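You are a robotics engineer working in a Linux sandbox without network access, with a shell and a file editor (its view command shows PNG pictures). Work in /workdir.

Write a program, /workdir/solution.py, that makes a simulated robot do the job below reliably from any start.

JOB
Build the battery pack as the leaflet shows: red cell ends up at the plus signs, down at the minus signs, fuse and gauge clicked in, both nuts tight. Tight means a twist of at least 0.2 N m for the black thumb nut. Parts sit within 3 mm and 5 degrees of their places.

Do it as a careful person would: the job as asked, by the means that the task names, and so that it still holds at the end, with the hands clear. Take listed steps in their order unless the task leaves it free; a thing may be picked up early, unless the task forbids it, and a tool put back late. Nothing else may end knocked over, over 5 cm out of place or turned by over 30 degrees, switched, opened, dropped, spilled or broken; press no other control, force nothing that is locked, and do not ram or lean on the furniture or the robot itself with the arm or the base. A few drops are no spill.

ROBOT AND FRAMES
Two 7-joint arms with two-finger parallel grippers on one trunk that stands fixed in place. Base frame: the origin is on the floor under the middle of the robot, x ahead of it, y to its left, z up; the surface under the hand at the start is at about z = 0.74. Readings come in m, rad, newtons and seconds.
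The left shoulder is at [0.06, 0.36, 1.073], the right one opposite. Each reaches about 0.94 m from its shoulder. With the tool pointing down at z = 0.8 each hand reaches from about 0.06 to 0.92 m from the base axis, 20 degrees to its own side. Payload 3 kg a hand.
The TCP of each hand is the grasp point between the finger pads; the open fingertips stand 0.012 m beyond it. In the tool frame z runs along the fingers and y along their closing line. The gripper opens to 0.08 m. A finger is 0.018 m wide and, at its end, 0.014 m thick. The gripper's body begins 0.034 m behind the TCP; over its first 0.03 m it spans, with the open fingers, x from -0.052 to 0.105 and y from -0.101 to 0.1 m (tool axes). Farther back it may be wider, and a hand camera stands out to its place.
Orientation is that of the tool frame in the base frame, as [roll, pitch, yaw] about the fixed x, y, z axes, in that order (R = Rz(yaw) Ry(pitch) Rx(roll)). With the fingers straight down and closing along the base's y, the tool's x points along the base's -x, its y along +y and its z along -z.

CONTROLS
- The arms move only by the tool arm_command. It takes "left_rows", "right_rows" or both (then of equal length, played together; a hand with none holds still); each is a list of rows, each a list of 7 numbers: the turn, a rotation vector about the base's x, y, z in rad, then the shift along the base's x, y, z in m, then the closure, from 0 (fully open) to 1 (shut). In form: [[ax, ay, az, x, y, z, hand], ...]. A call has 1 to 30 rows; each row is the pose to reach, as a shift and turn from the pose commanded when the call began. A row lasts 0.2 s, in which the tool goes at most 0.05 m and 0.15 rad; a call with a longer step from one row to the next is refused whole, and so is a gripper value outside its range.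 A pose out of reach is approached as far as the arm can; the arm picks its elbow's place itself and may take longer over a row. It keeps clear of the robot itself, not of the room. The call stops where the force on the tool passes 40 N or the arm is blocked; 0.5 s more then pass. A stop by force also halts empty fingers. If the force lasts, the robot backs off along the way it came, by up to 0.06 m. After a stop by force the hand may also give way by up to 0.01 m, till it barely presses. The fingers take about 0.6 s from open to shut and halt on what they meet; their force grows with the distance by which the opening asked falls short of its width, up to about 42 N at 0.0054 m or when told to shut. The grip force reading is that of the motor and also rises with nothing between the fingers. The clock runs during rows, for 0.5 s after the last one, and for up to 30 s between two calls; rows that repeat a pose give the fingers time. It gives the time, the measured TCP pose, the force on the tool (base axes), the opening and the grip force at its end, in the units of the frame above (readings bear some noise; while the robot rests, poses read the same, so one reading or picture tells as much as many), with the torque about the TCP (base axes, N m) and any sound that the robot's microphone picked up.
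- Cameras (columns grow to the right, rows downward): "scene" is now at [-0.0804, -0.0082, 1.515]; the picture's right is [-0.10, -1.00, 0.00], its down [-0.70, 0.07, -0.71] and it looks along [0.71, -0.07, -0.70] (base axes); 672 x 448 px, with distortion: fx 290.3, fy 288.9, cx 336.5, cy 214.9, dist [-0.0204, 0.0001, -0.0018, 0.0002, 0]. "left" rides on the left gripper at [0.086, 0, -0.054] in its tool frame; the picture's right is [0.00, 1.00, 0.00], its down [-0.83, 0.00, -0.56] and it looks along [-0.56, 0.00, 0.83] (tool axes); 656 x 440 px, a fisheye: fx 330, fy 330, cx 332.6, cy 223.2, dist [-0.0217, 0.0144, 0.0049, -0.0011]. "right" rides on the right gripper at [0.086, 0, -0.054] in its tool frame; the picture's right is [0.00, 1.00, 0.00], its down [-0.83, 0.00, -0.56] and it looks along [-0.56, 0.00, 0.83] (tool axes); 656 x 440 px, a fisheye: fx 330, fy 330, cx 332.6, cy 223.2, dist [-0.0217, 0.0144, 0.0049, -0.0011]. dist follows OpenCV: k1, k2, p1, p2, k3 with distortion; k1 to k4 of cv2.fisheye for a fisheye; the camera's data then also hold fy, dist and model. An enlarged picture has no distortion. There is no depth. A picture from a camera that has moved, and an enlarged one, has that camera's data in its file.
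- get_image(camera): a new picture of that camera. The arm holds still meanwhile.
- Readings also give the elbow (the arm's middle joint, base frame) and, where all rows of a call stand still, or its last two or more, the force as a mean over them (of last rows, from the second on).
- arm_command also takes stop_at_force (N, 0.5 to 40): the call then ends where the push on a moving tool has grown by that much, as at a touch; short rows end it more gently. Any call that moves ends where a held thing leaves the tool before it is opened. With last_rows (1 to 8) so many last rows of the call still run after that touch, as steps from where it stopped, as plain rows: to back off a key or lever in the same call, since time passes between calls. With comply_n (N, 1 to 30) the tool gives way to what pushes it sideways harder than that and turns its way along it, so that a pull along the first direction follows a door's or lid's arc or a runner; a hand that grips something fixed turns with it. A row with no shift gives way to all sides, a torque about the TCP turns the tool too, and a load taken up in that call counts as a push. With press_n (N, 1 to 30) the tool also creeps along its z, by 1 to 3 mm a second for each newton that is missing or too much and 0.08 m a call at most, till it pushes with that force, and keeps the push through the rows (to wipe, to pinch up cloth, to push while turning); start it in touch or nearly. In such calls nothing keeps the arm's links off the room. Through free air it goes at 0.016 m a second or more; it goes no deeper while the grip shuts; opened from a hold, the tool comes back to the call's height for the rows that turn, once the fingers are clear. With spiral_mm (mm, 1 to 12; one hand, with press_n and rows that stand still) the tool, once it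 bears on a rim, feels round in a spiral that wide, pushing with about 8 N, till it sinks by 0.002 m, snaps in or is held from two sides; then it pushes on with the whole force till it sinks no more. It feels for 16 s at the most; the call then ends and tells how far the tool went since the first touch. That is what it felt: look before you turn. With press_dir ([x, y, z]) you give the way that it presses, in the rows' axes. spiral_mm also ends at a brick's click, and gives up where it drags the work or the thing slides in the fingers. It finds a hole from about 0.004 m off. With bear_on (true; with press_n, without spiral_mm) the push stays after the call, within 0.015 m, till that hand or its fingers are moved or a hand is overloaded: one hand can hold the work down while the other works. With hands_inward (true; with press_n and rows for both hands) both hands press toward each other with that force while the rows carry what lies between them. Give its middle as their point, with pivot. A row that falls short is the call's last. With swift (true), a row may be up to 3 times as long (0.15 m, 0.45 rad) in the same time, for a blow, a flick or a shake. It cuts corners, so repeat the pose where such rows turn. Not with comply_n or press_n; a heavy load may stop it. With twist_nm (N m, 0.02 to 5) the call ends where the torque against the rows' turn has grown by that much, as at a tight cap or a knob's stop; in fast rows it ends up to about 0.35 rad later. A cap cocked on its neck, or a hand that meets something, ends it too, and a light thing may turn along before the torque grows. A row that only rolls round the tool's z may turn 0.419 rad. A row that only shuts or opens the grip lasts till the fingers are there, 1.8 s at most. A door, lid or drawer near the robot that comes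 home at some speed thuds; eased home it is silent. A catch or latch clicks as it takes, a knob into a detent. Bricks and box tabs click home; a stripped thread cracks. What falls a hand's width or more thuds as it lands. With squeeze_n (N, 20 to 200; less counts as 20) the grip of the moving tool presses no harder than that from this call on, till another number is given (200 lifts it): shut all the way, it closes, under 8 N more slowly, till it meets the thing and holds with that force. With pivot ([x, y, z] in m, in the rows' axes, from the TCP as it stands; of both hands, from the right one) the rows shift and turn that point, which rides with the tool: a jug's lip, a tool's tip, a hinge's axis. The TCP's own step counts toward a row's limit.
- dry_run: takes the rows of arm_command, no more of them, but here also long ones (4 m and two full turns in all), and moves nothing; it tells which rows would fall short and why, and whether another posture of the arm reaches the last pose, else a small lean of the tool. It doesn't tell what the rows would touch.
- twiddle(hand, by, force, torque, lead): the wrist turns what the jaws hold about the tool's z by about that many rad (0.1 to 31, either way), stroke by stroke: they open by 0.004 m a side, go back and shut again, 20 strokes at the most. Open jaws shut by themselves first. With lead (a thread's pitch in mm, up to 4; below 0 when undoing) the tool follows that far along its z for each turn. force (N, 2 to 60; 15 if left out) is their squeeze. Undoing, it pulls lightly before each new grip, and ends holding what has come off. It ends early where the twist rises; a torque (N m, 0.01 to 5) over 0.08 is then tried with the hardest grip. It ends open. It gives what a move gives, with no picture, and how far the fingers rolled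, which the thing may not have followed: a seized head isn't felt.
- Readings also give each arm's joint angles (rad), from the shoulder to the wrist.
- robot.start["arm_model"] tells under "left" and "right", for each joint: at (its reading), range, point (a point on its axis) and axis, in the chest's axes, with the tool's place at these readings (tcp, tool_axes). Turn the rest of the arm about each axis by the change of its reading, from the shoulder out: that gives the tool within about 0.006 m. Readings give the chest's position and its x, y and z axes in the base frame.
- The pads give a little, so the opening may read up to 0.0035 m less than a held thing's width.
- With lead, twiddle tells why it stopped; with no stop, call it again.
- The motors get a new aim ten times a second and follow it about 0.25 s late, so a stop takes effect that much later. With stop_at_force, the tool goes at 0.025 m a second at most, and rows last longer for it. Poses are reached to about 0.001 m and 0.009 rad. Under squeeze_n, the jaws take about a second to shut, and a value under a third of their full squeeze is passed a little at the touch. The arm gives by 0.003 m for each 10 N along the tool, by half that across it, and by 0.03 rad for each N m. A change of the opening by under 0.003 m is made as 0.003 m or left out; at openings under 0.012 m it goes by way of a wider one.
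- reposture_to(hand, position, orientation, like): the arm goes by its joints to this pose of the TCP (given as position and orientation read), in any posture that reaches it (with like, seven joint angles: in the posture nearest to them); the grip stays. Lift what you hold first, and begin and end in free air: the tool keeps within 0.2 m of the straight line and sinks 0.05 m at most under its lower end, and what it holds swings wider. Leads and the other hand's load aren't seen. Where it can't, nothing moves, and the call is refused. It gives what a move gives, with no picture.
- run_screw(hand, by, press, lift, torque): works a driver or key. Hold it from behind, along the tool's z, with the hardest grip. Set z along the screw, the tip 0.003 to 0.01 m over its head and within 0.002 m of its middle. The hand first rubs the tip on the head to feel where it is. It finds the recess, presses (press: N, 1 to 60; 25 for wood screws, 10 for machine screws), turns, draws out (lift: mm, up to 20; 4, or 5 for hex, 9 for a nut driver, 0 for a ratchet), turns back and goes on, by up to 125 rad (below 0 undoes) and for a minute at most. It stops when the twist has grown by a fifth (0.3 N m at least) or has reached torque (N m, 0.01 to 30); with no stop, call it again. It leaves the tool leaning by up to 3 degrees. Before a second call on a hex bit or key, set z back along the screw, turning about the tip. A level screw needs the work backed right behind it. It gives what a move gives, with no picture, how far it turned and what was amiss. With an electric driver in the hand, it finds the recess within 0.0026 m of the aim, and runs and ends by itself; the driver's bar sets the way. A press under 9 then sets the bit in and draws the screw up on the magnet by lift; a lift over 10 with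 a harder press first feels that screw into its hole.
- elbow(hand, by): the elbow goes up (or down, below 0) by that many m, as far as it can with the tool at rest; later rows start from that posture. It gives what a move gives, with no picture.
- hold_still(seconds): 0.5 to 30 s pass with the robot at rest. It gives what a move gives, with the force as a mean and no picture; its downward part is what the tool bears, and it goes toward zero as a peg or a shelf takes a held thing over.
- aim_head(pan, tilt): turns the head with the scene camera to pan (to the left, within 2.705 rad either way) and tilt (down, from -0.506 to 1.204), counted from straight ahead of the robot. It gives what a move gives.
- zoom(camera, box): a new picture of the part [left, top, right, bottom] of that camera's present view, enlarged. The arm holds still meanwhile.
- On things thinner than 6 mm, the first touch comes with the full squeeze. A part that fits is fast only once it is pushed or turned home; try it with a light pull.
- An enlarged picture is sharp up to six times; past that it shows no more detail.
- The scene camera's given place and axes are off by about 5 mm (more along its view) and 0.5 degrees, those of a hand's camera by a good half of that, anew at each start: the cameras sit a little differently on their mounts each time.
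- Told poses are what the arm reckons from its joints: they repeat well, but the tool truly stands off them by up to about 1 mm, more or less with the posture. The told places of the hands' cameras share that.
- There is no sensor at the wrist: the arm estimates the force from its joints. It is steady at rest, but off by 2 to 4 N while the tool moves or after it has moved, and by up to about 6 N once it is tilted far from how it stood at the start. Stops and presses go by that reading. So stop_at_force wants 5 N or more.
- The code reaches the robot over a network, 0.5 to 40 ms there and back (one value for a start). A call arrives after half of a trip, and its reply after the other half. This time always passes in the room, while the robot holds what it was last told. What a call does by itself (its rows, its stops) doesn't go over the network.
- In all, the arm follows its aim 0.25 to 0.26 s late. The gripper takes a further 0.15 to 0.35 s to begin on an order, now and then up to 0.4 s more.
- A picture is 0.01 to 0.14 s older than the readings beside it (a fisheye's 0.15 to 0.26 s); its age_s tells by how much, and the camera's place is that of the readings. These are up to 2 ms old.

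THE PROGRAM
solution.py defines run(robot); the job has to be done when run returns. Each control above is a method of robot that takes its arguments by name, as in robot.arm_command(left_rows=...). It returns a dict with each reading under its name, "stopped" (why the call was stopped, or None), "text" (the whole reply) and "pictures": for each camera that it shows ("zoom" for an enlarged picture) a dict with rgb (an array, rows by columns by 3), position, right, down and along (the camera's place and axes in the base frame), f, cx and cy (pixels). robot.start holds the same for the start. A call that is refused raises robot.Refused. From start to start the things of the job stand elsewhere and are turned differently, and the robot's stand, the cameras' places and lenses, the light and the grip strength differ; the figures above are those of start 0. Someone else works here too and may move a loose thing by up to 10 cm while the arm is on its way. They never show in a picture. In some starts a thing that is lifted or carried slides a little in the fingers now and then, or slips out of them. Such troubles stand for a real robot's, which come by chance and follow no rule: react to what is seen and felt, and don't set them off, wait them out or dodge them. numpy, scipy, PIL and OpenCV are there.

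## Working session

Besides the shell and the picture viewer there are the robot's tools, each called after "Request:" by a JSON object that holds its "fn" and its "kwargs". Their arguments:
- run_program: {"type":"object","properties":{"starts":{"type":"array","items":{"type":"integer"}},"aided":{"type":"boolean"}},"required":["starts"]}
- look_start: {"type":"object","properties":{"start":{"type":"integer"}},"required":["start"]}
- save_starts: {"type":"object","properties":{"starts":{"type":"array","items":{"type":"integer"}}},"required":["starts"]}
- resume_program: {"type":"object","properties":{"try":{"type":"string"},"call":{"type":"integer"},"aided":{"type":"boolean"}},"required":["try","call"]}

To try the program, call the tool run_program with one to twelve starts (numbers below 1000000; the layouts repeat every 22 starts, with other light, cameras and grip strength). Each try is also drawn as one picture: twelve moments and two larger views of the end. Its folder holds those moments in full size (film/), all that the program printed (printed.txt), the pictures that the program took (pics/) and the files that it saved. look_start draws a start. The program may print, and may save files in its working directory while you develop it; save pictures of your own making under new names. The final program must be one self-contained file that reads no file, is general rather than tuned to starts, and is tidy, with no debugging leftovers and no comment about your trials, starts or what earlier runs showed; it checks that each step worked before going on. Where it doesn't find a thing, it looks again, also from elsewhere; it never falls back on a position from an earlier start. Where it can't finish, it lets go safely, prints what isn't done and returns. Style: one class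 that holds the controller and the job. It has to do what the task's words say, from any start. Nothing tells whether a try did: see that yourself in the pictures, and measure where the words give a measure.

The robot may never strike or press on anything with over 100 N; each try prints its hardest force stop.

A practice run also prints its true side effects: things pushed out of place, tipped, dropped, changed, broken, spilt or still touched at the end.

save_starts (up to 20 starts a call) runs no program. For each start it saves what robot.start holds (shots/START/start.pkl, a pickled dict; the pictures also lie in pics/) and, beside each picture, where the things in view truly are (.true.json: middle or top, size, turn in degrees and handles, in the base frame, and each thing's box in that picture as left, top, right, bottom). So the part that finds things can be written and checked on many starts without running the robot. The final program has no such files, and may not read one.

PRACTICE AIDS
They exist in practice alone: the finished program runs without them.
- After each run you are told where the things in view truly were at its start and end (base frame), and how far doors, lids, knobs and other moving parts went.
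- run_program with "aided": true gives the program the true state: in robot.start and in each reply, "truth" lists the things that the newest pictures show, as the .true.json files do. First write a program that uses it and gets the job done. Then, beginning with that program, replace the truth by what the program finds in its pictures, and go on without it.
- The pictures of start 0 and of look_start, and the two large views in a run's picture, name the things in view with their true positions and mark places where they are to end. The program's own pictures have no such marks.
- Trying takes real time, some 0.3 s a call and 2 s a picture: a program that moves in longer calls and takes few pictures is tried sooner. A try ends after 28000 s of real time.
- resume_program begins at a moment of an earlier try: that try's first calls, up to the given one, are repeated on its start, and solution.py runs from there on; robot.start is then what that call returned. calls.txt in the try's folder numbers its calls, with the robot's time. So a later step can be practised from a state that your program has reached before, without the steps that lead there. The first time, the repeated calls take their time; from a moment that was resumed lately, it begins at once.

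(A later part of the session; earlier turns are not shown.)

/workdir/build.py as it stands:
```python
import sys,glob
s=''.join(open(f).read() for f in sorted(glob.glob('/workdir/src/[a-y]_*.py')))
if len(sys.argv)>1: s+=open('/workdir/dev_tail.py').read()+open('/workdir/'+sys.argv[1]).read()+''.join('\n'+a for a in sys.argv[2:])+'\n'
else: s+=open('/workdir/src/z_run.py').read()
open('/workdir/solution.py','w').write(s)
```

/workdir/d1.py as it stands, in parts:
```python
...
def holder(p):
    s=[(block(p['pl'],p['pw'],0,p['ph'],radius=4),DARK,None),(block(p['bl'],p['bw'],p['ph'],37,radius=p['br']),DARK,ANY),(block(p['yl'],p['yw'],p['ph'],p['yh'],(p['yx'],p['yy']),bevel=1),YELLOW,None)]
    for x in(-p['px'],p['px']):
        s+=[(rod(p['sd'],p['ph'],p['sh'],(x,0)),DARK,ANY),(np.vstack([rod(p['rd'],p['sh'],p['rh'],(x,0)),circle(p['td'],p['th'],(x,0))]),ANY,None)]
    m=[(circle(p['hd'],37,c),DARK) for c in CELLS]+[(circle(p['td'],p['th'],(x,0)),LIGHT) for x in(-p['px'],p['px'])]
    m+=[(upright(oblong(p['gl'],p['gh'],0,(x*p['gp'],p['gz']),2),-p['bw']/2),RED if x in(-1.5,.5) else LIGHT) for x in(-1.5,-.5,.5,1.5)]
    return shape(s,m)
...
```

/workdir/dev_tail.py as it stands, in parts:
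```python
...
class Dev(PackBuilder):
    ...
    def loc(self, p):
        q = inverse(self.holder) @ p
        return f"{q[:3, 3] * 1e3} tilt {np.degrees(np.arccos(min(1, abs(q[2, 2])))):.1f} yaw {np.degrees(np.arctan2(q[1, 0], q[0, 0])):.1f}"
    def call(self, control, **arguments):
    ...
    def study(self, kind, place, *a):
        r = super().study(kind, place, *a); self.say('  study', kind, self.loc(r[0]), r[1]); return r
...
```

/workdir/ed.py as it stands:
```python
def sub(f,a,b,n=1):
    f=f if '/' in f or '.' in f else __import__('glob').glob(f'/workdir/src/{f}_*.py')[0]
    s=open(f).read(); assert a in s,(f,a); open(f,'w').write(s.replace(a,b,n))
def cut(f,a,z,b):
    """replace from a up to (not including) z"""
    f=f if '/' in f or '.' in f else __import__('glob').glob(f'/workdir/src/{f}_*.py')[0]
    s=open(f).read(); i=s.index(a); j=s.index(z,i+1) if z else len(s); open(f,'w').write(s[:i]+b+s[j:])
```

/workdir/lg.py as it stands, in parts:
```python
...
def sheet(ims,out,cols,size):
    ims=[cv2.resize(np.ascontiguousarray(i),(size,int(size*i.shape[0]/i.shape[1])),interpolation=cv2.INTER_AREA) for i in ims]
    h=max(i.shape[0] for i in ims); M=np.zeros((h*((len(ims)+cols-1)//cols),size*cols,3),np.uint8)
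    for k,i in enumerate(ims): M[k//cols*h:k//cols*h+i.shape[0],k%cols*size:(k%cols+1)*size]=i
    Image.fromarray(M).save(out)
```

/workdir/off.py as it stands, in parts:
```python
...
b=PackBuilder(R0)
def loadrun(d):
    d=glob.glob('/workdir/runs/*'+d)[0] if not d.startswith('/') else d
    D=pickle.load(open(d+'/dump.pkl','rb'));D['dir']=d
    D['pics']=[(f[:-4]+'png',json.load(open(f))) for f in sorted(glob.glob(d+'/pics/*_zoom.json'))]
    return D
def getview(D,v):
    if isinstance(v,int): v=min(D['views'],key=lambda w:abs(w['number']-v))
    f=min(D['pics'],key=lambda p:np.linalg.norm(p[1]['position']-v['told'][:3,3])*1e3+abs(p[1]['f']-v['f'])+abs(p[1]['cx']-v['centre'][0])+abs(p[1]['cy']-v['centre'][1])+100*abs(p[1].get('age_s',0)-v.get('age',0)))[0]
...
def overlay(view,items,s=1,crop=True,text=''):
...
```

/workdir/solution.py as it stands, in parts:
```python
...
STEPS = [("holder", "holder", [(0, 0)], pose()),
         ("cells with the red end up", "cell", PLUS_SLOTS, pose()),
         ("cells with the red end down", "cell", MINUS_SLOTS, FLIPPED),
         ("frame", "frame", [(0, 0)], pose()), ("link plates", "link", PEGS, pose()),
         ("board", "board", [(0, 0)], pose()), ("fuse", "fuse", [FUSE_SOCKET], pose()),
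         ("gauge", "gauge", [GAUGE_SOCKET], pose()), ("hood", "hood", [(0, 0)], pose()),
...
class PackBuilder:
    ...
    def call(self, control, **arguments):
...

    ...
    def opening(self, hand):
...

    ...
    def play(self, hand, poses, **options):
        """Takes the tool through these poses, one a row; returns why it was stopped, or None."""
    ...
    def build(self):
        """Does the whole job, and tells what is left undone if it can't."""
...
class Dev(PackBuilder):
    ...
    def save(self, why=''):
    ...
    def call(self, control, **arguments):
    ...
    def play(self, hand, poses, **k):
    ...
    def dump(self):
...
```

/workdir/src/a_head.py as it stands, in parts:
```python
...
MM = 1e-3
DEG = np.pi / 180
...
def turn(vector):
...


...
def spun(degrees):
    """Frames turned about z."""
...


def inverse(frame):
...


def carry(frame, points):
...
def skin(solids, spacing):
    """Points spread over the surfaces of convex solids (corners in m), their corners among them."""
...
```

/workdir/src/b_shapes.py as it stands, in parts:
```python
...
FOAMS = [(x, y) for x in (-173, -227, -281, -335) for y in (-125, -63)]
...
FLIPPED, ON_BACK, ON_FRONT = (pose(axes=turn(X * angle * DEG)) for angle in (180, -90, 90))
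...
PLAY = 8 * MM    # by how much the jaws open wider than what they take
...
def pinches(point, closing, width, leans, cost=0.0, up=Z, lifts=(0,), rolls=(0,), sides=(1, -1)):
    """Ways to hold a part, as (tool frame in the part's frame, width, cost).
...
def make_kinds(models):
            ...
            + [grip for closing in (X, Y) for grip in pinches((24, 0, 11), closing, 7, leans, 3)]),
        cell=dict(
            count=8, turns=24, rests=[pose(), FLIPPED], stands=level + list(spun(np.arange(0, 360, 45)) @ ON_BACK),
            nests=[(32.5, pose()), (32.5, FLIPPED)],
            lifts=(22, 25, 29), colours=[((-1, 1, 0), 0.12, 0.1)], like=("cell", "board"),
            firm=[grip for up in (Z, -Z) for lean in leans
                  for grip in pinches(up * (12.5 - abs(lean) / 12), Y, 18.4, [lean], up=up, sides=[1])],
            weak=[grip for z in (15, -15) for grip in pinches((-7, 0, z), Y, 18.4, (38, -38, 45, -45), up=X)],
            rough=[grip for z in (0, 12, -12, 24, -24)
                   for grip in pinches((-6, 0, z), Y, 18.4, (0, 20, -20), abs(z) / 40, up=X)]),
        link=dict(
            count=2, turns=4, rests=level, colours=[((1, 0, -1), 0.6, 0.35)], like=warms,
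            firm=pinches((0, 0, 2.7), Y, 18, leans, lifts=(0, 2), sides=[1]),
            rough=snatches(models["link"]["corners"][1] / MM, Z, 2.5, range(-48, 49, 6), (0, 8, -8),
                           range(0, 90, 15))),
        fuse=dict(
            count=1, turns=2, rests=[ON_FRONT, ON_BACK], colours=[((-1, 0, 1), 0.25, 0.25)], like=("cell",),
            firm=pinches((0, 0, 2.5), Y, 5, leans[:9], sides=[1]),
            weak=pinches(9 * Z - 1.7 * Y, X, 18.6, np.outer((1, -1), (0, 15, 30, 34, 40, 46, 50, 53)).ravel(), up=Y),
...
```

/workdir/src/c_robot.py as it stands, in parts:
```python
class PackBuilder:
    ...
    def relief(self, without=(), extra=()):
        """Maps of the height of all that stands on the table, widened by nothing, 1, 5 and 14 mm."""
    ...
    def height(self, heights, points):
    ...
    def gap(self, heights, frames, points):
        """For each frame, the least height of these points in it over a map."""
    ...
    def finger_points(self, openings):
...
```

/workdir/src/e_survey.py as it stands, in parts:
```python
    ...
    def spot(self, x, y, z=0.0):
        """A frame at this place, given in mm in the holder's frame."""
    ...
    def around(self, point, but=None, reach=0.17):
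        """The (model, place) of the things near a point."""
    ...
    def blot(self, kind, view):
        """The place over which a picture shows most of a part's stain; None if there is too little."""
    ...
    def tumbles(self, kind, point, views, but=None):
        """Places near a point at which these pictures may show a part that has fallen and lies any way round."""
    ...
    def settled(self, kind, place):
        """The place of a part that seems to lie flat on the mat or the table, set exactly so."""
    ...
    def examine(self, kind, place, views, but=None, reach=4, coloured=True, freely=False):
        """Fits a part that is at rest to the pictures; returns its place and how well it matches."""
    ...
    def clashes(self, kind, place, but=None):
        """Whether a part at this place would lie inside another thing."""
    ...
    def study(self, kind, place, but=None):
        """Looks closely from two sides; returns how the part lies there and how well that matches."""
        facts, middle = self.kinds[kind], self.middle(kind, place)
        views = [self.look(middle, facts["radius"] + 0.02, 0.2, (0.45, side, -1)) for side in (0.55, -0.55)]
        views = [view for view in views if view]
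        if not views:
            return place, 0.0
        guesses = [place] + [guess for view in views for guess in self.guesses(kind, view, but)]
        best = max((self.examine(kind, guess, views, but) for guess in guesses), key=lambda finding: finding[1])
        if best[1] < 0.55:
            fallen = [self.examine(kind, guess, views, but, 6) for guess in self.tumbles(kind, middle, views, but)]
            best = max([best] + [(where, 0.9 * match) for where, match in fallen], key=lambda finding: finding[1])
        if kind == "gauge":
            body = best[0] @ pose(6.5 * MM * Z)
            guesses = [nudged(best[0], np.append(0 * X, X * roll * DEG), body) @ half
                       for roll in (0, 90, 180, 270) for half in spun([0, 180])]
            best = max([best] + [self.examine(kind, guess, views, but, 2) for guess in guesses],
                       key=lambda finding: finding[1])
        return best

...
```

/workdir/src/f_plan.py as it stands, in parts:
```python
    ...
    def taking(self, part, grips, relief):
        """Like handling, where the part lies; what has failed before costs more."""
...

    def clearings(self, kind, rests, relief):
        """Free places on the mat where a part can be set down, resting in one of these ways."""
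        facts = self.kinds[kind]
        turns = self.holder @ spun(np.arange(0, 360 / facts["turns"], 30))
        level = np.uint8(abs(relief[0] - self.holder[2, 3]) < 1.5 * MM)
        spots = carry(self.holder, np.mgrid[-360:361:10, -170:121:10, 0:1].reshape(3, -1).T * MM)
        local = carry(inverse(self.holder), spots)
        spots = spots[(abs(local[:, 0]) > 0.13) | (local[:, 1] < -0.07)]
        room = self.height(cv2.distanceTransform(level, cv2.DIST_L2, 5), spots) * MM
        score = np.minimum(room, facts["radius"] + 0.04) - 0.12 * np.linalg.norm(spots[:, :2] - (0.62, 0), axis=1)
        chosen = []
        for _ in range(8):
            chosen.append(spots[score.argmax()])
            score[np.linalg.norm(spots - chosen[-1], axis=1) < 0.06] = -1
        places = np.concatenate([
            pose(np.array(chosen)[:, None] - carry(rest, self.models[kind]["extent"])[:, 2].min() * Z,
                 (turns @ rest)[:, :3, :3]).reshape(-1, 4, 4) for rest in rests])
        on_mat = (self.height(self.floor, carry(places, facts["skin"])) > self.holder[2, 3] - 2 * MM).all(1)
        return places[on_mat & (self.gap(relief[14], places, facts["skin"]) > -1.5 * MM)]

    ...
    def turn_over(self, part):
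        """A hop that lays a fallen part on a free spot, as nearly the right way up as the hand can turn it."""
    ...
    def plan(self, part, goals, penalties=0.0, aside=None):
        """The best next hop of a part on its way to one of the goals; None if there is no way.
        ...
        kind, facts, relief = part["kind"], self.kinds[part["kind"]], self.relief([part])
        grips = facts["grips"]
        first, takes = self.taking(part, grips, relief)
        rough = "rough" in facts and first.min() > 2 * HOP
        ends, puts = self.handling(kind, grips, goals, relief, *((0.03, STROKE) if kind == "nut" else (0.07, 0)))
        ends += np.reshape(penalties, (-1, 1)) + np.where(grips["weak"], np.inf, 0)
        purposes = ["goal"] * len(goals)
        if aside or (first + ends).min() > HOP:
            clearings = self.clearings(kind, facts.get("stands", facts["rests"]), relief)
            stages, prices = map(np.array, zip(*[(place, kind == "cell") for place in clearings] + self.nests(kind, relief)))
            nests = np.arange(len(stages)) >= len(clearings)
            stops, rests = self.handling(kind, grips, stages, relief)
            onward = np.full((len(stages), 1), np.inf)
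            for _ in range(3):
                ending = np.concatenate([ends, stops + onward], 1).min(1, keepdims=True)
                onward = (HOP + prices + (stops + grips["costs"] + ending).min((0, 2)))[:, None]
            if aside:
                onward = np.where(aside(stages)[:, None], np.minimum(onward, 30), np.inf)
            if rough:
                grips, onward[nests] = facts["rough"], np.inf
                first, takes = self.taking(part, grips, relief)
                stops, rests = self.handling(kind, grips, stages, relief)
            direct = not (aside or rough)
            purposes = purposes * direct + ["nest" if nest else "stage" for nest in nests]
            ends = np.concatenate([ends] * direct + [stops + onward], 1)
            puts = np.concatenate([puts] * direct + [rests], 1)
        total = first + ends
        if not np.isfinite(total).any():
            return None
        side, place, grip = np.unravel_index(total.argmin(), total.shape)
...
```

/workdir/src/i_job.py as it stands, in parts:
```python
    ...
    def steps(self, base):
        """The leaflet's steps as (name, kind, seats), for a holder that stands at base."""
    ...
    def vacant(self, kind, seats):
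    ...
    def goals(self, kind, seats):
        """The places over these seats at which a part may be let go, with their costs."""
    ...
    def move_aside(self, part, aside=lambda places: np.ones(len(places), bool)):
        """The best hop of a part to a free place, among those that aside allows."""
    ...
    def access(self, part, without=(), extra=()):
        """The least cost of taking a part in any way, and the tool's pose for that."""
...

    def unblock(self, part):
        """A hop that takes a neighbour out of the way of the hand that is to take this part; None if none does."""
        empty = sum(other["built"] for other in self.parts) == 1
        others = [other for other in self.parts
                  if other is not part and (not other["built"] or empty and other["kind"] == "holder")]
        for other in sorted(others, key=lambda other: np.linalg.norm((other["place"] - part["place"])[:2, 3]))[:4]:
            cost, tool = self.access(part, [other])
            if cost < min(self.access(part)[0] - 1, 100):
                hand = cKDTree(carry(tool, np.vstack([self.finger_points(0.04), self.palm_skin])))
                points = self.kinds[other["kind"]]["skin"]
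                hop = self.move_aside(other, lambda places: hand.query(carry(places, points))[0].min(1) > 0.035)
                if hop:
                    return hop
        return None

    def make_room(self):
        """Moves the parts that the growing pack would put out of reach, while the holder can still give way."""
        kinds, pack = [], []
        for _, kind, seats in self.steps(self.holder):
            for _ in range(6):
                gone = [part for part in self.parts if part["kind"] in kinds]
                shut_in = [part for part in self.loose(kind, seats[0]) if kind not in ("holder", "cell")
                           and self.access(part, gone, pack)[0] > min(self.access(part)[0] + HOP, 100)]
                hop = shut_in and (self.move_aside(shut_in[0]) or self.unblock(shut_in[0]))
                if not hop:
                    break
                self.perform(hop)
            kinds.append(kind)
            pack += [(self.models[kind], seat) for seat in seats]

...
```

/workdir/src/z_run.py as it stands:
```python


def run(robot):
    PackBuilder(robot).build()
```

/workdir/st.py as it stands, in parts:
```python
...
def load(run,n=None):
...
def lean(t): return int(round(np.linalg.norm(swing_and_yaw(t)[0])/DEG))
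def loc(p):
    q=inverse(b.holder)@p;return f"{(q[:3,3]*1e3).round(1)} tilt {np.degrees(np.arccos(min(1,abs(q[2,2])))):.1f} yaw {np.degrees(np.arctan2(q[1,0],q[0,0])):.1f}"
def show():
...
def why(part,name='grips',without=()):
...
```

View /workdir/v/a.png

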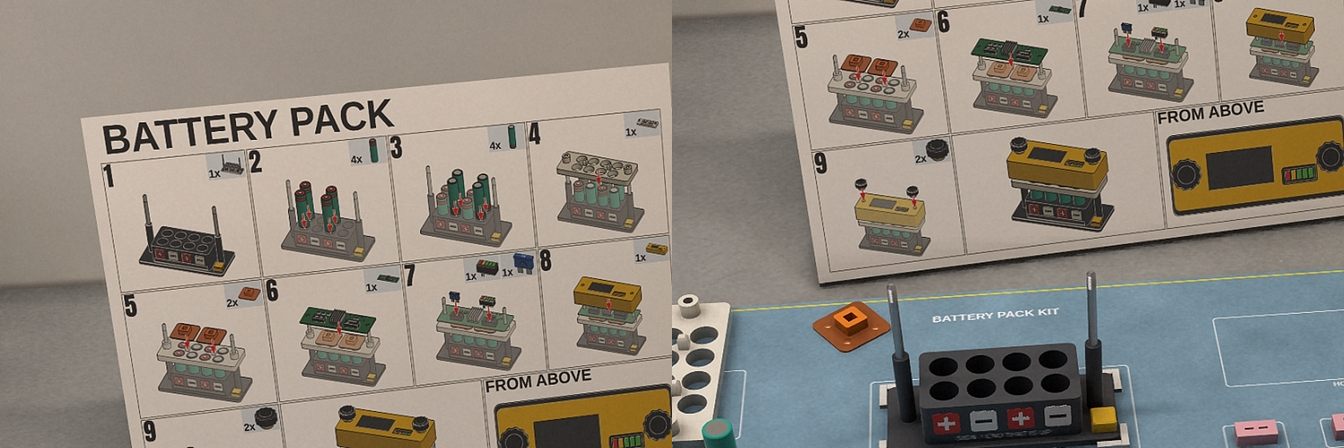

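```bash
cd /workdir && export OMP_NUM_THREADS=1 && python - <<'E'
from ed import *
# finer rough grips for a lying cell
sub('b','''            rough=[grip for z in (0, 12, -12, 24, -24)
                   for grip in pinches((-6, 0, z), Y, 18.4, (0, 20, -20), abs(z) / 40, up=X)]),''',
'''            rough=[grip for z, skew in product(range(-28, 29, 4), (0, 8, -8, 16, -16))
                   for grip in pinches((-6, 0, z), turn(X * skew * DEG) @ Y, 18.4 + abs(skew) / 4, (0, 20, -20),
                                       (z / 22) ** 2 + abs(skew) / 8, X)]),''')
sub('f','''                grips, onward[nests] = facts["rough"], np.inf
                first, takes = self.taking(part, grips, relief)
''','''                best = np.argsort(self.taking(part, facts["rough"], relief)[0].min((0, 1)))[:60]
                grips, onward[nests] = {name: column[best] for name, column in facts["rough"].items()}, np.inf
                first, takes = self.taking(part, grips, relief)
''')
sub('f','''    def clearings(self, kind, rests, relief):''','''    def clearings(self, kind, rests, relief, count=8):''')
sub('f','''        for _ in range(8):
            chosen''','''        for _ in range(count):
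            chosen''')
sub('f','''facts.get("stands", facts["rests"]), relief)''','''facts.get("stands", facts["rests"]), relief, 16 if aside else 8)''')
cut('i','''    def unblock(self, part):''','''    def make_room''','''    def unblock(self, part):
        """A hop that takes a neighbour out of the way of the hand that is to take this part; None if none does."""
        empty = sum(other["built"] for other in self.parts) == 1
        others = [other for other in self.parts
                  if other is not part and (not other["built"] or empty and other["kind"] == "holder")]
        others.sort(key=lambda other: np.linalg.norm((other["place"] - part["place"])[:2, 3]))
        enough = min(self.access(part)[0] - 1, 100)
        for group in [[other] for other in others[:4]] + [others[:count] for count in (2, 3, 4, 6)]:
            cost, tool = self.access(part, group)
            hand = cKDTree(carry(tool, np.vstack([self.finger_points(0.04), self.palm_skin])))

            def room(other, places):
                return hand.query(carry(places, self.kinds[other["kind"]]["skin"]))[0].min(-1)

            blocking = [other for other in group if cost < enough and room(other, other["place"]) < 0.02]
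            for least, other in product((0.035, 0.02), blocking):
                hop = self.move_aside(other, lambda places: room(other, places) > least)
                if hop:
                    return hop
        return None

''')
sub('e','''        best = max((self.examine(kind, guess, views, but) for guess in guesses), key=lambda finding: finding[1])
        if best[1] < 0.55:
            fallen = [self.examine(kind, guess, views, but, 6) for guess in self.tumbles(kind, middle, views, but)]
''','''        guesses = [guess for guess in guesses if not self.clashes(kind, guess, but)]
        best = max([(place, 0.0)] + [self.examine(kind, guess, views, but) for guess in guesses],
                   key=lambda finding: finding[1])
        if best[1] < 0.55:
            fallen = [self.examine(kind, guess, views, but, 6) for guess in self.tumbles(kind, middle, views, but)]
''')
E
cat > q9.py <<'E'
exec(open('st.py').read())
load('040_start26',89)
q=[p for p in b.parts if p['kind']=='link'][0];t=time.time()
h=b.unblock(q);print(h and (h['part']['kind'],h['hand'],h['cost'],loc(h['place'])),time.time()-t)
for n in (None,476):
  load('040_start31',n);
  for q in [p for p in b.parts if p['kind']=='cell' and not p['built']]:
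    t=time.time();_,k,seats=b.steps(b.holder)[2]
    h=b.plan(q,*b.goals('cell',b.vacant('cell',seats)));print(loc(q['place']),h and (h['hand'],h['cost'],lean(h['take']),(inverse(q['place'])@h['take'])[:3,3]*1e3,h['width'],loc(h['place'])),time.time()-t)
E
python q9.py; cat q6.py | head -40; grep -n "study" runs/040_start31/log.txt | head -3; sed -n 68,86p runs/040_start31/log.txt | cut -c1-150
```

```text
('holder', 'right', np.float64(3.0720138107941715), '[  90. -110.    0.] tilt 0.0 yaw 60.0') 0.7932829856872559
[-334.4  -97.2    9.2] tilt 90.0 yaw -83.9 ('left', np.float64(12.143819135766881), 0, array([  6.,   0., -28.]), np.float64(0.0224), '[-110.  -140.     9.2] tilt 90.0 yaw 18.5') 2.7281720638275146
[-235.6  -87.7    9.2] tilt 90.0 yaw -83.9 None 2.805133104324341
[-334.4  -97.2    9.2] tilt 90.0 yaw -83.9 ('left', np.float64(12.141107521521977), 0, array([  6.,   0., -28.]), np.float64(0.0224), '[-110.  -140.     9.2] tilt 90.0 yaw 18.5') 2.780651807785034
exec(open('st.py').read())
ims=[]
for s,n,vs,pt in ((0,158,(177,179,181),(.638,.042,.757)),(2,61,(78,80,82),(.664,.21,.789)),(7,145,(163,165,167),(.566,.046,.757)),(9,74,(91,93,95),(.646,.308,.772)),(10,47,(65,67,69),(.716,.248,.757))):
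    D=loadrun(f'035_start{s}');load(f'035_start{s}',n)
    L=open(f'runs/035_start{s}/log.txt').read().split('\n');l=[l for l in L if l.startswith(f'[{n} ') and 'HOP' in l][0]
    xy=np.array(l.split('from [')[1].split(']')[0].split(),float)
    b.parts=[p for p in b.parts if np.linalg.norm((inverse(b.holder)@p['place'])[:3,3]*1e3-xy)>3]
    V=[getview(D,k) for k in vs[1:]];t=time.time()
    G=b.tumbles('cell',np.array(pt)+[.01,-.008,0],V);t1=time.time()
    R=[b.examine('cell',g,V,reach=6) for g in G];p,m=max(R,key=lambda r:r[1])
    print(s,[round(r[1],2) for r in R],(p[:3,3]-pt)*1e3,loc(p),round(t1-t,1),round(time.time()-t1,1))
    for v in V: ims.append(overlay(v,[('cell',p,b.around(p[:3,3]))],2,text=f'{s} {m:.2f}'))
sheet(ims,'v/a.png',4,320)
4:[74 124s]   study fuse [139.2 -36.5   3.4] tilt 89.4 yaw 23.9 0.81
5:[82 139s]   study gauge [246.9 147.8   5. ] tilt 87.6 yaw -100.0 0.67
86:[190 296s]   study cell [-281.2 -124.8   32.4] tilt 0.3 yaw -0.0 0.65
[190 296s]     fit cell v 186 190 0.06 moved [-0.8  0.  -0.4] [ 0.8 -0.7 -0. ]
[190 296s]     fit cell v 186 190 0.04 moved [ 0.3 -0.2 -2.8] [-0.5 -1.7  0. ]
[190 296s]     fit cell v 186 190 0.03 moved [ 2.  -1.7  1.1] [-0.6 -2.  -0. ]
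[190 296s]     fit cell v 186 190 0.27 moved [ 0.4 -0.1  0.1] [-1.1 -1.   0. ]
[190 296s]     fit cell v 186 190 0.04 moved [1.  1.  0.1] [-0.1  0.7  0. ]
[190 296s]     fit cell v 186 190 0.06 moved [ 1.   0.3 -0.3] [-2.3  1.3 -0. ]
[190 296s]     fit cell v 186 190 0.02 moved [ 1.2 -0.5  0.2] [ 3.2  1.9 -0. ]
[190 296s]     fit cell v 186 190 0.73 moved [ 0.2  0.2 -0.1] [ 0.2  0.3 -0. ]
[190 296s]     fit cell v 186 190 0.04 moved [ 0.2  0.3 -0.1] [-1.6  0.4  0. ]
[190 296s]     fit cell v 186 190 0.04 moved [ 0.3 -0.2 -2.8] [-0.5 -1.7  0. ]
[190 296s]     fit cell v 186 190 0.03 moved [ 2.  -1.7  1.1] [-0.6 -2.  -0. ]
[190 296s]     fit cell v 186 190 0.27 moved [ 0.4 -0.1  0.1] [-1.1 -1.   0. ]
[190 296s]     fit cell v 186 190 0.04 moved [1.  1.  0.1] [-0.1  0.7  0. ]
[190 296s]     fit cell v 186 190 0.06 moved [ 1.   0.3 -0.3] [-2.3  1.3 -0. ]
[190 296s]     fit cell v 186 190 0.02 moved [ 1.2 -0.5  0.2] [ 3.2  1.9 -0. ]
[190 296s]     fit cell v 186 190 0.73 moved [ 0.2  0.2 -0.1] [ 0.2  0.3 -0. ]
[190 296s]     fit cell v 186 190 0.04 moved [ 0.2  0.3 -0.1] [-1.6  0.4  0. ]
[190 296s]     fit cell v 186 190 0.12 moved [-2.1  1.9  2.4] [ 1.1  0.1 -0. ]
[190 296s]   study cell [-281.2 -124.8   32.4] tilt 0.3 yaw -0.0 0.65
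```

```bash
cd /workdir && export OMP_NUM_THREADS=1 && python - <<'E'
from ed import *
sub('st.py',"np.arctan2(q[1,0],q[0,0])","np.arctan2(*q[1::-1,0 if abs(q[2,0])<.8 else 2])")
sub('dev_tail.py',"np.arctan2(q[1, 0], q[0, 0])","np.arctan2(*q[1::-1, 0 if abs(q[2, 0]) < .8 else 2])")
E
cat > q9.py <<'E'
exec(open('st.py').read())
load('040_start31',476);show()
q=[p for p in b.parts if p['kind']=='cell' and not p['built']][0]
why(q);why(q,'rough')
D=loadrun('040_start31');load('040_start31',156)
xy=np.array([-227.3,-125.2,32]);b.parts=[p for p in b.parts if np.linalg.norm((inverse(b.holder)@p['place'])[:3,3]*1e3-xy)>3]
ns=[v['number'] for v in D['views'] if 178<v['number']<260];print(ns)
ims=[]
for vs in ((186,190),(197,201),(241,245)):
    V=[getview(D,k) for k in vs];it=iter(V);b.look=lambda *a:next(it)
    v0=getview(D,max(n for n in ns if n<vs[0]));pl=b.blot('cell',v0);print('blot',v0['number'],pl is not None and loc(pl))
    if pl is None: pl=b.spot(-240,-90,15)
    t=time.time();p,m=b.study('cell',pl);print(loc(p),m,time.time()-t)
    ims.append(overlay(v0,[],1))
    for v in V: ims.append(overlay(v,[('cell',p,b.around(p[:3,3]))],1,crop=False,text=f'{m:.2f}'))
sheet(ims,'v/a.png',3,400)
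E
python q9.py
```

```text
hood [ 363.5 -148.9   -0.9] tilt 3.1 yaw 165.5
board [378.   75.7   0.1] tilt 0.1 yaw -104.0
frame [-195.4   40.4    0.1] tilt 0.1 yaw 137.4
link [-82.9 100.3   0. ] tilt 0.1 yaw 169.7
link [ -42. -136.    0.] tilt 0.1 yaw 151.3
nut [333.5 -53.1   0. ] tilt 0.1 yaw 118.3
nut [274.5 -27.    0. ] tilt 0.1 yaw 110.0
fuse [139.2 -36.5   2.7] tilt 89.9 yaw 23.9
gauge [246.9 147.8   5. ] tilt 87.6 yaw -100.0
cell [-235.6  -87.7    9.2] tilt 90.0 yaw -4.3
cell [-334.4  -97.2    9.2] tilt 90.0 yaw 164.0
left grips reach 87 of 128 ['L38 s0.5 f-12.6 p-3.6', 'L45 s0.3 f-13.2 p-12.4', 'L38 s0.2 f-14.4 p-3.7', 'L45 s0.6 f-14.7 p-12.3', 'L44 s0.6 f-14.7 p-15.1', 'L40 s0.7 f-15.6 p-7.9', 'L47 s0.7 f-17.1 p-16.3', 'L47 s1.9 f-17.7 p-12.7']
right grips reach 40 of 128 ['L45 s1.1 f-13.2 p-12.4', 'L40 s0.3 f-14.4 p-8.1', 'L38 s0.3 f-14.9 p-5.5', 'L40 s0.9 f-15.6 p-7.9', 'L45 s0.7 f-13.2 p-18.4', 'L38 s1.1 f-19.8 p8.6', 'L38 s0.4 f-19.8 p-5.5', 'L45 s1.3 f-19.8 p1.7']
left rough reach 2390 of 3270 ['L25 s0.1 f-6.8 p12.6', 'L20 s0.2 f-8.0 p10.1', 'L20 s0.3 f-8.5 p18.3', 'L25 s0.2 f-8.5 p13.4', 'L20 s0.2 f-8.6 p18.3', 'L15 s0.0 f-9.1 p19.1', 'L15 s0.4 f-9.1 p19.9', 'L15 s0.9 f-9.3 p19.7']
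right rough reach 608 of 3270 ['L30 s0.9 f-9.6 p-0.4', 'L25 s0.0 f-10.1 p9.2', 'L38 s0.7 f-10.8 p-7.5', 'L23 s0.0 f-11.0 p10.4', 'L40 s0.5 f-11.1 p-8.2', 'L30 s0.6 f-11.4 p-1.1', 'L30 s1.2 f-11.4 p-1.1', 'L30 s0.4 f-11.6 p-1.0']
[181, 186, 190, 195, 197, 201, 203, 208, 212, 215, 219, 223, 226, 230, 234, 237, 241, 245, 248, 251, 255, 258]
blot 181 [-251.9  -86.3    8.3] tilt 0.1 yaw 90.0
[-236.1  -88.     9.1] tilt 89.7 yaw -94.3 0.6100751956688595 2.5317769050598145
blot 195 [-244.5  -87.4    8.3] tilt 0.1 yaw 90.0
[-235.9  -88.1    9.3] tilt 89.8 yaw 85.7 0.5696049951311253 2.529815196990967
blot 237 [-218.   -88.3    8.3] tilt 0.1 yaw 90.0
[-241.9  -91.3   17. ] tilt 60.6 yaw -108.6 0.17148647303930653 2.625544309616089
```

View /workdir/v/a.png

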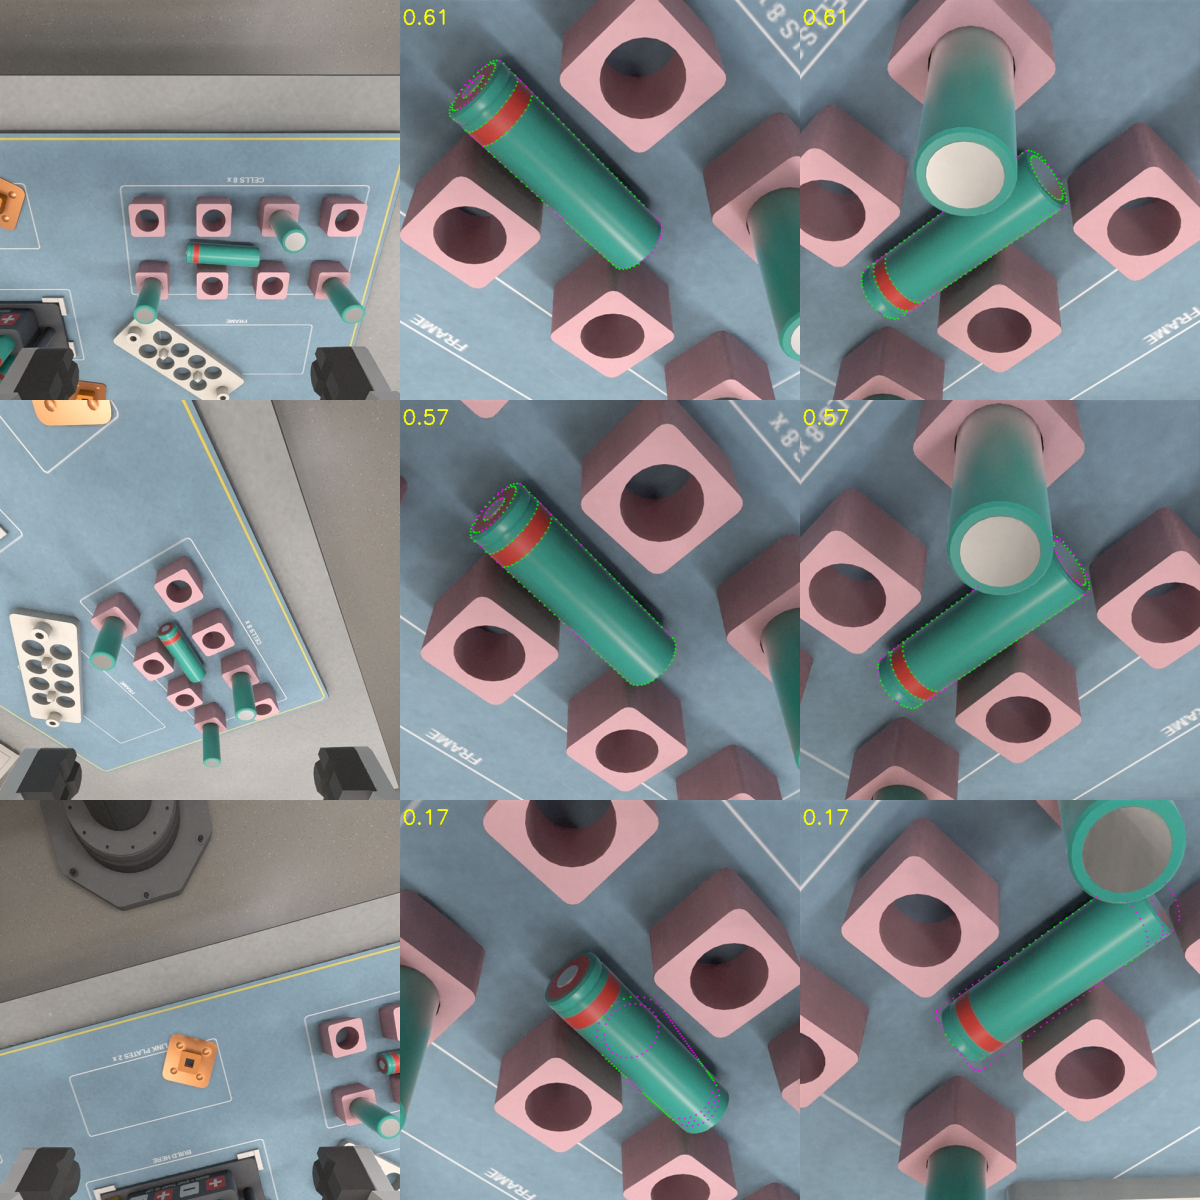

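```bash
cd /workdir && export OMP_NUM_THREADS=1 && cat > q9.py <<'E'
exec(open('st.py').read())
load('040_start31',476)
q=[p for p in b.parts if p['kind']=='cell' and not p['built']][0];rel=b.relief([q])
for z in np.arange(-24,-12,1.):
    f,w,c=pinches((-6,0,z),Y,18.4,(0,),0,X)[0];T=q['place']@f
    P=carry(T,b.finger_points(w+PLAY));L=carry(inverse(b.holder),P)*1e3
    print(z,[round(b.gap(rel[r],T,b.finger_points(w+PLAY))*1e3,1) for r in (0,1)],L[L[:,2]<22].min(0),L[L[:,2]<22].max(0))
xs=np.arange(-275,-232);print((b.height(rel[1],carry(b.holder,np.stack([xs,0*xs-68,0*xs],1)*MM))-b.holder[2,3]).round(3)*1e3)
E
python q9.py
```

```text
-24.0 [np.float64(-18.8), np.float64(-18.8)] [-270.6  -113.69    3.19] [-248.53  -58.06   21.25]
-23.0 [np.float64(-16.3), np.float64(-18.8)] [-269.6  -113.76    3.19] [-247.53  -58.14   21.25]
-22.0 [np.float64(-16.3), np.float64(-16.3)] [-268.61 -113.84    3.19] [-246.53  -58.21   21.25]
-21.0 [np.float64(-16.3), np.float64(-16.3)] [-267.61 -113.92    3.19] [-245.54  -58.29   21.25]
-20.0 [np.float64(3.2), np.float64(-16.3)] [-266.61 -113.99    3.19] [-244.54  -58.37   21.25]
-19.0 [np.float64(3.2), np.float64(3.2)] [-265.62 -114.07    3.19] [-243.54  -58.44   21.25]
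-18.0 [np.float64(3.2), np.float64(3.2)] [-264.62 -114.14    3.19] [-242.55  -58.52   21.25]
-17.0 [np.float64(3.2), np.float64(-16.3)] [-263.62 -114.22    3.19] [-241.55  -58.59   21.25]
-16.0 [np.float64(-16.3), np.float64(-16.3)] [-262.63 -114.29    3.19] [-240.55  -58.67   21.25]
-15.0 [np.float64(-16.3), np.float64(-18.8)] [-261.63 -114.37    3.19] [-239.55  -58.75   21.25]
-14.0 [np.float64(-18.8), np.float64(-18.8)] [-260.63 -114.45    3.19] [-238.56  -58.82   21.25]
-13.0 [np.float64(-18.8), np.float64(-18.8)] [-259.63 -114.52    3.19] [-237.56  -58.9    21.25]
[22. 22. 22. 22. 22. 22. 22. 22. 22. 22.  0.  0.  0.  0.  0.  0.  0.  0.  0.  0.  0.  0.  0.  0.  0.  0.  0.  0.  0.  0.  0.  0.  0. 22. 22. 22. 22. 22. 22. 22. 22. 22.
 22.]
```

```bash
cd /workdir && export OMP_NUM_THREADS=1 && python - <<'E'
from ed import *
cut('b','''            rough=[grip for z, skew in product(range(-28, 29, 4)''','''        link=dict(''','''            rough=[grip for z, skew in product(range(-28, 29, 2), range(-16, 17, 4))
                   for grip in pinches((-6, 0, z), turn(X * skew * DEG) @ Y, 18.4 + abs(skew) / 4,
                                       (0,) if skew else (0, 20, -20), (z / 22) ** 2 + abs(skew) / 8, X)]),
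''')
E
cat > q9.py <<'E'
exec(open('st.py').read())
load('040_start31',476)
rng=np.random.default_rng(1);_,k,seats=b.steps(b.holder)[2]
base=[p for p in b.parts if not(p['kind']=='cell' and not p['built'])]
for i in range(24):
    b.parts=list(base)
    for at in FOAMS:
        if rng.random()<.35*(i%2): b.parts.append(dict(kind='cell',place=b.spot(*at,32.5),built=False,failed=[]))
    rel=b.relief()
    while True:
        pl=b.spot(rng.uniform(-350,-160),rng.uniform(-140,-50),9.2)@spun(rng.uniform(0,360))@ON_BACK
        if b.gap(rel[0],pl,skin(b.models['cell']['corners'],2*MM))>-.5*MM: break
    q=dict(kind='cell',place=b.settled('cell',pl),built=False,failed=[]);b.parts.append(q)
    t=time.time();h=b.plan(q,*b.goals('cell',b.vacant('cell',seats)));how='plan'
    if not h: h=b.unblock(q);how='unblock'
    if not h: h=b.turn_over(q);how='turn'
    print(len(b.parts)-len(base)-1,loc(q['place']),how,h and (h['hand'],round(h['cost'],1),lean(h['take']),round(h['width']*1e3)),round(time.time()-t,1),flush=True)
E
python q9.py
```

```text
0 [-335.4  -96.     9.2] tilt 90.0 yaw 166.6 plan ('left', np.float64(11.1), 0, 20) 2.7
3 [-254.3 -138.5    9.2] tilt 89.9 yaw -92.3 plan ('right', np.float64(10.0), 38, 18) 1.3
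0 [-176.6  -93.6    9.2] tilt 90.0 yaw -160.7 plan ('left', np.float64(11.7), 0, 22) 2.7
3 [-331.4  -93.8    9.2] tilt 90.0 yaw 14.8 unblock ('left', np.float64(3.0), 0, 18) 6.2
0 [-197.3  -98.4    9.2] tilt 90.0 yaw -174.9 plan ('left', np.float64(9.0), 0, 19) 2.8
2 [-348.6 -100.8    9.2] tilt 90.0 yaw -167.8 plan ('left', np.float64(9.8), 20, 18) 2.2
0 [-326.2  -97.6    9.2] tilt 90.0 yaw -22.4 plan ('left', np.float64(10.2), 0, 18) 2.6
5 [-181.9  -90.1    9.2] tilt 90.0 yaw -4.9 unblock ('right', np.float64(4.0), 0, 18) 6.3
0 [-305.1  -96.6    9.2] tilt 90.0 yaw 0.6 plan ('left', np.float64(8.6), 0, 18) 2.8
5 [-308.   -97.2    9.2] tilt 90.0 yaw 176.5 unblock ('left', np.float64(4.0), 0, 18) 6.0
0 [-326.1  -93.9    9.2] tilt 90.0 yaw 7.8 plan ('left', np.float64(9.8), 0, 19) 2.8
2 [-275.9  -94.5    9.2] tilt 90.0 yaw -18.2 unblock ('left', np.float64(4.0), 0, 18) 5.8
0 [-285.1  -95.6    9.2] tilt 90.0 yaw 172.6 plan ('left', np.float64(10.5), 0, 20) 2.8
3 [-270.8  -94.2    9.2] tilt 90.0 yaw -3.6 unblock ('left', np.float64(4.0), 0, 18) 6.6
0 [-254.   -59.2    9.2] tilt 89.9 yaw -84.6 plan ('left', np.float64(9.4), 0, 18) 2.8
4 [-178.7  -89.3    9.2] tilt 90.0 yaw -175.7 unblock ('right', np.float64(4.0), 0, 18) 6.2
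0 [-290.1  -92.6    9.2] tilt 90.0 yaw -179.4 plan ('left', np.float64(9.0), 0, 18) 2.8
4 [-193.6  -98.     9.2] tilt 90.0 yaw -3.9 unblock ('left', np.float64(4.0), 0, 18) 5.3
0 [-199.9 -127.8    9.2] tilt 89.9 yaw -88.0 plan ('left', np.float64(9.4), 0, 18) 2.9
5 [-162.6  -87.8    9.2] tilt 90.0 yaw 10.3 plan ('left', np.float64(10.0), 20, 18) 2.1
0 [-322.2  -92.6    9.2] tilt 90.0 yaw -11.6 plan ('left', np.float64(10.0), 0, 20) 2.8
2 [-339.8  -99.     9.2] tilt 90.0 yaw -0.8 plan ('left', np.float64(10.0), 20, 18) 2.5
0 [-308.9  -93.8    9.2] tilt 90.0 yaw 1.2 plan ('left', np.float64(8.6), 0, 18) 2.6
4 [-308.6 -103.5    9.2] tilt 89.9 yaw -93.8 unblock ('left', np.float64(3.0), 0, 18) 5.1
```

```bash
cd /workdir && export OMP_NUM_THREADS=1 && cat > drop.py <<'E'
class Drop(Dev):
    drops = 0; parking = False; RATES = dict(cell=0.2, holder=0); MOST = 10
    def follow(self, hand, poses):
        if self.held[hand] and not self.parking and self.drops < self.MOST and len(poses) > 4 and self.fresh:
            self.fresh = False; kind = self.held[hand][0]['kind']
            if self.rng.random() < self.RATES.get(kind, 0.35):
                self.drops += 1
                k = int(self.rng.integers(1, min(5, len(poses) - 3)) if self.rng.random() < 0.5 else self.rng.integers(1, len(poses) - 3))
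                rows = self.rows(hand, poses[:k + 3]) if k < 27 else None
                if rows:
                    for r in rows[max(0, k - 1):]: r[6] = float(max(0, 1 - (self.opening(hand) + 0.012) / 0.08))
                    self.call('arm_command', **{hand + '_rows': rows}); self.aim[hand] = self.tool(hand)
                    self.say('DROP', kind, k, 'of', len(poses), 'at', self.loc(poses[k] @ inverse(self.held[hand][1])))
                    self.play(hand, [self.aim[hand]] * 2); self.play(hand, [self.aim[hand]] * 2)
                    raise RuntimeError(f'dropped {kind}')
        super().follow(hand, poses)
    def take(self, hop):
        self.fresh = True; return super().take(hop)
    def carry_out(self, step):
        try: super().carry_out(step)
        except RuntimeError as e:
            self.save('fail'); print('FAIL', e)
            if STEPS[step][1] in ('frame', 'board', 'holder') or any(self.held.values()): raise
def run(robot):
    b = Drop(robot); b.rng = np.random.default_rng(int(robot.start['pictures']['left']['rgb'].sum()))
    say = b.say; b.say = lambda *a, loud=False: say(*a)
    try:
        b.build()
    except Exception:
        print(traceback.format_exc()[-1200:])
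    b.save('end'); b.dump(); print('real', int(time.time() - b.t0), 'sim', int(b.now['time']), 'calls', b.count)
E
cp -r src bak/src_041 && python build.py drop.py && python -m py_compile solution.py && python q1.py 1 4 10
```

```text
1 20 s holL0/0>s(3.0) linR30/30>s(4.1) |7s| holL0/0(0.0) fraL14/14(0.1) linR0/0(0.1) linL0/0(0.2) boaR14/14(1.1) fusR22/22~>s(11.8) fusL50/37>n(6.5) fusR14/14(0.2) gauR15/15~>s(8.8) gauL45/45>n(4.4) gauL14/14(0.1) hooR14/14(0.1) nutR0/0(0.0) nutR22/22(0.9)
4 22 s holR7/7>s(3.1) linR42/42~>s(5.9) |7s| holR7/7(0.0) celL0/0>n(3.1) celL30/30(3.4) celL0/0>n(3.5) fraL22/22>s(6.8) fraR14/14(0.6) linR14/14(0.7) linR30/30(1.6) boaR19/22(0.5) fusR0/0>s(10.3) fusR46/38>n(7.3) fusR14/14(0.5) gauR45/45>n(4.7) gauR0/0(0.5) hooR30/30>s(5.2) hooR14/14(1.8) nutR7/7(0.1) nutR30/30(1.7)
10 16 s |3s| fraL7/7(0.0) linL0/0(0.0) linR30/30(1.8) boaL14/14(0.1) fusR15/15>s(12.4) fusL50/37>n(8.0) fusR22/22(1.5) gauR15/15>s(9.1) gauL45/45>n(4.8) gauL0/0(0.0) hooR14/14>s(3.5) hooL7/7(0.0) nutR7/7(0.1) nutR0/0>s(3.0) nutL0/0(0.0)
```

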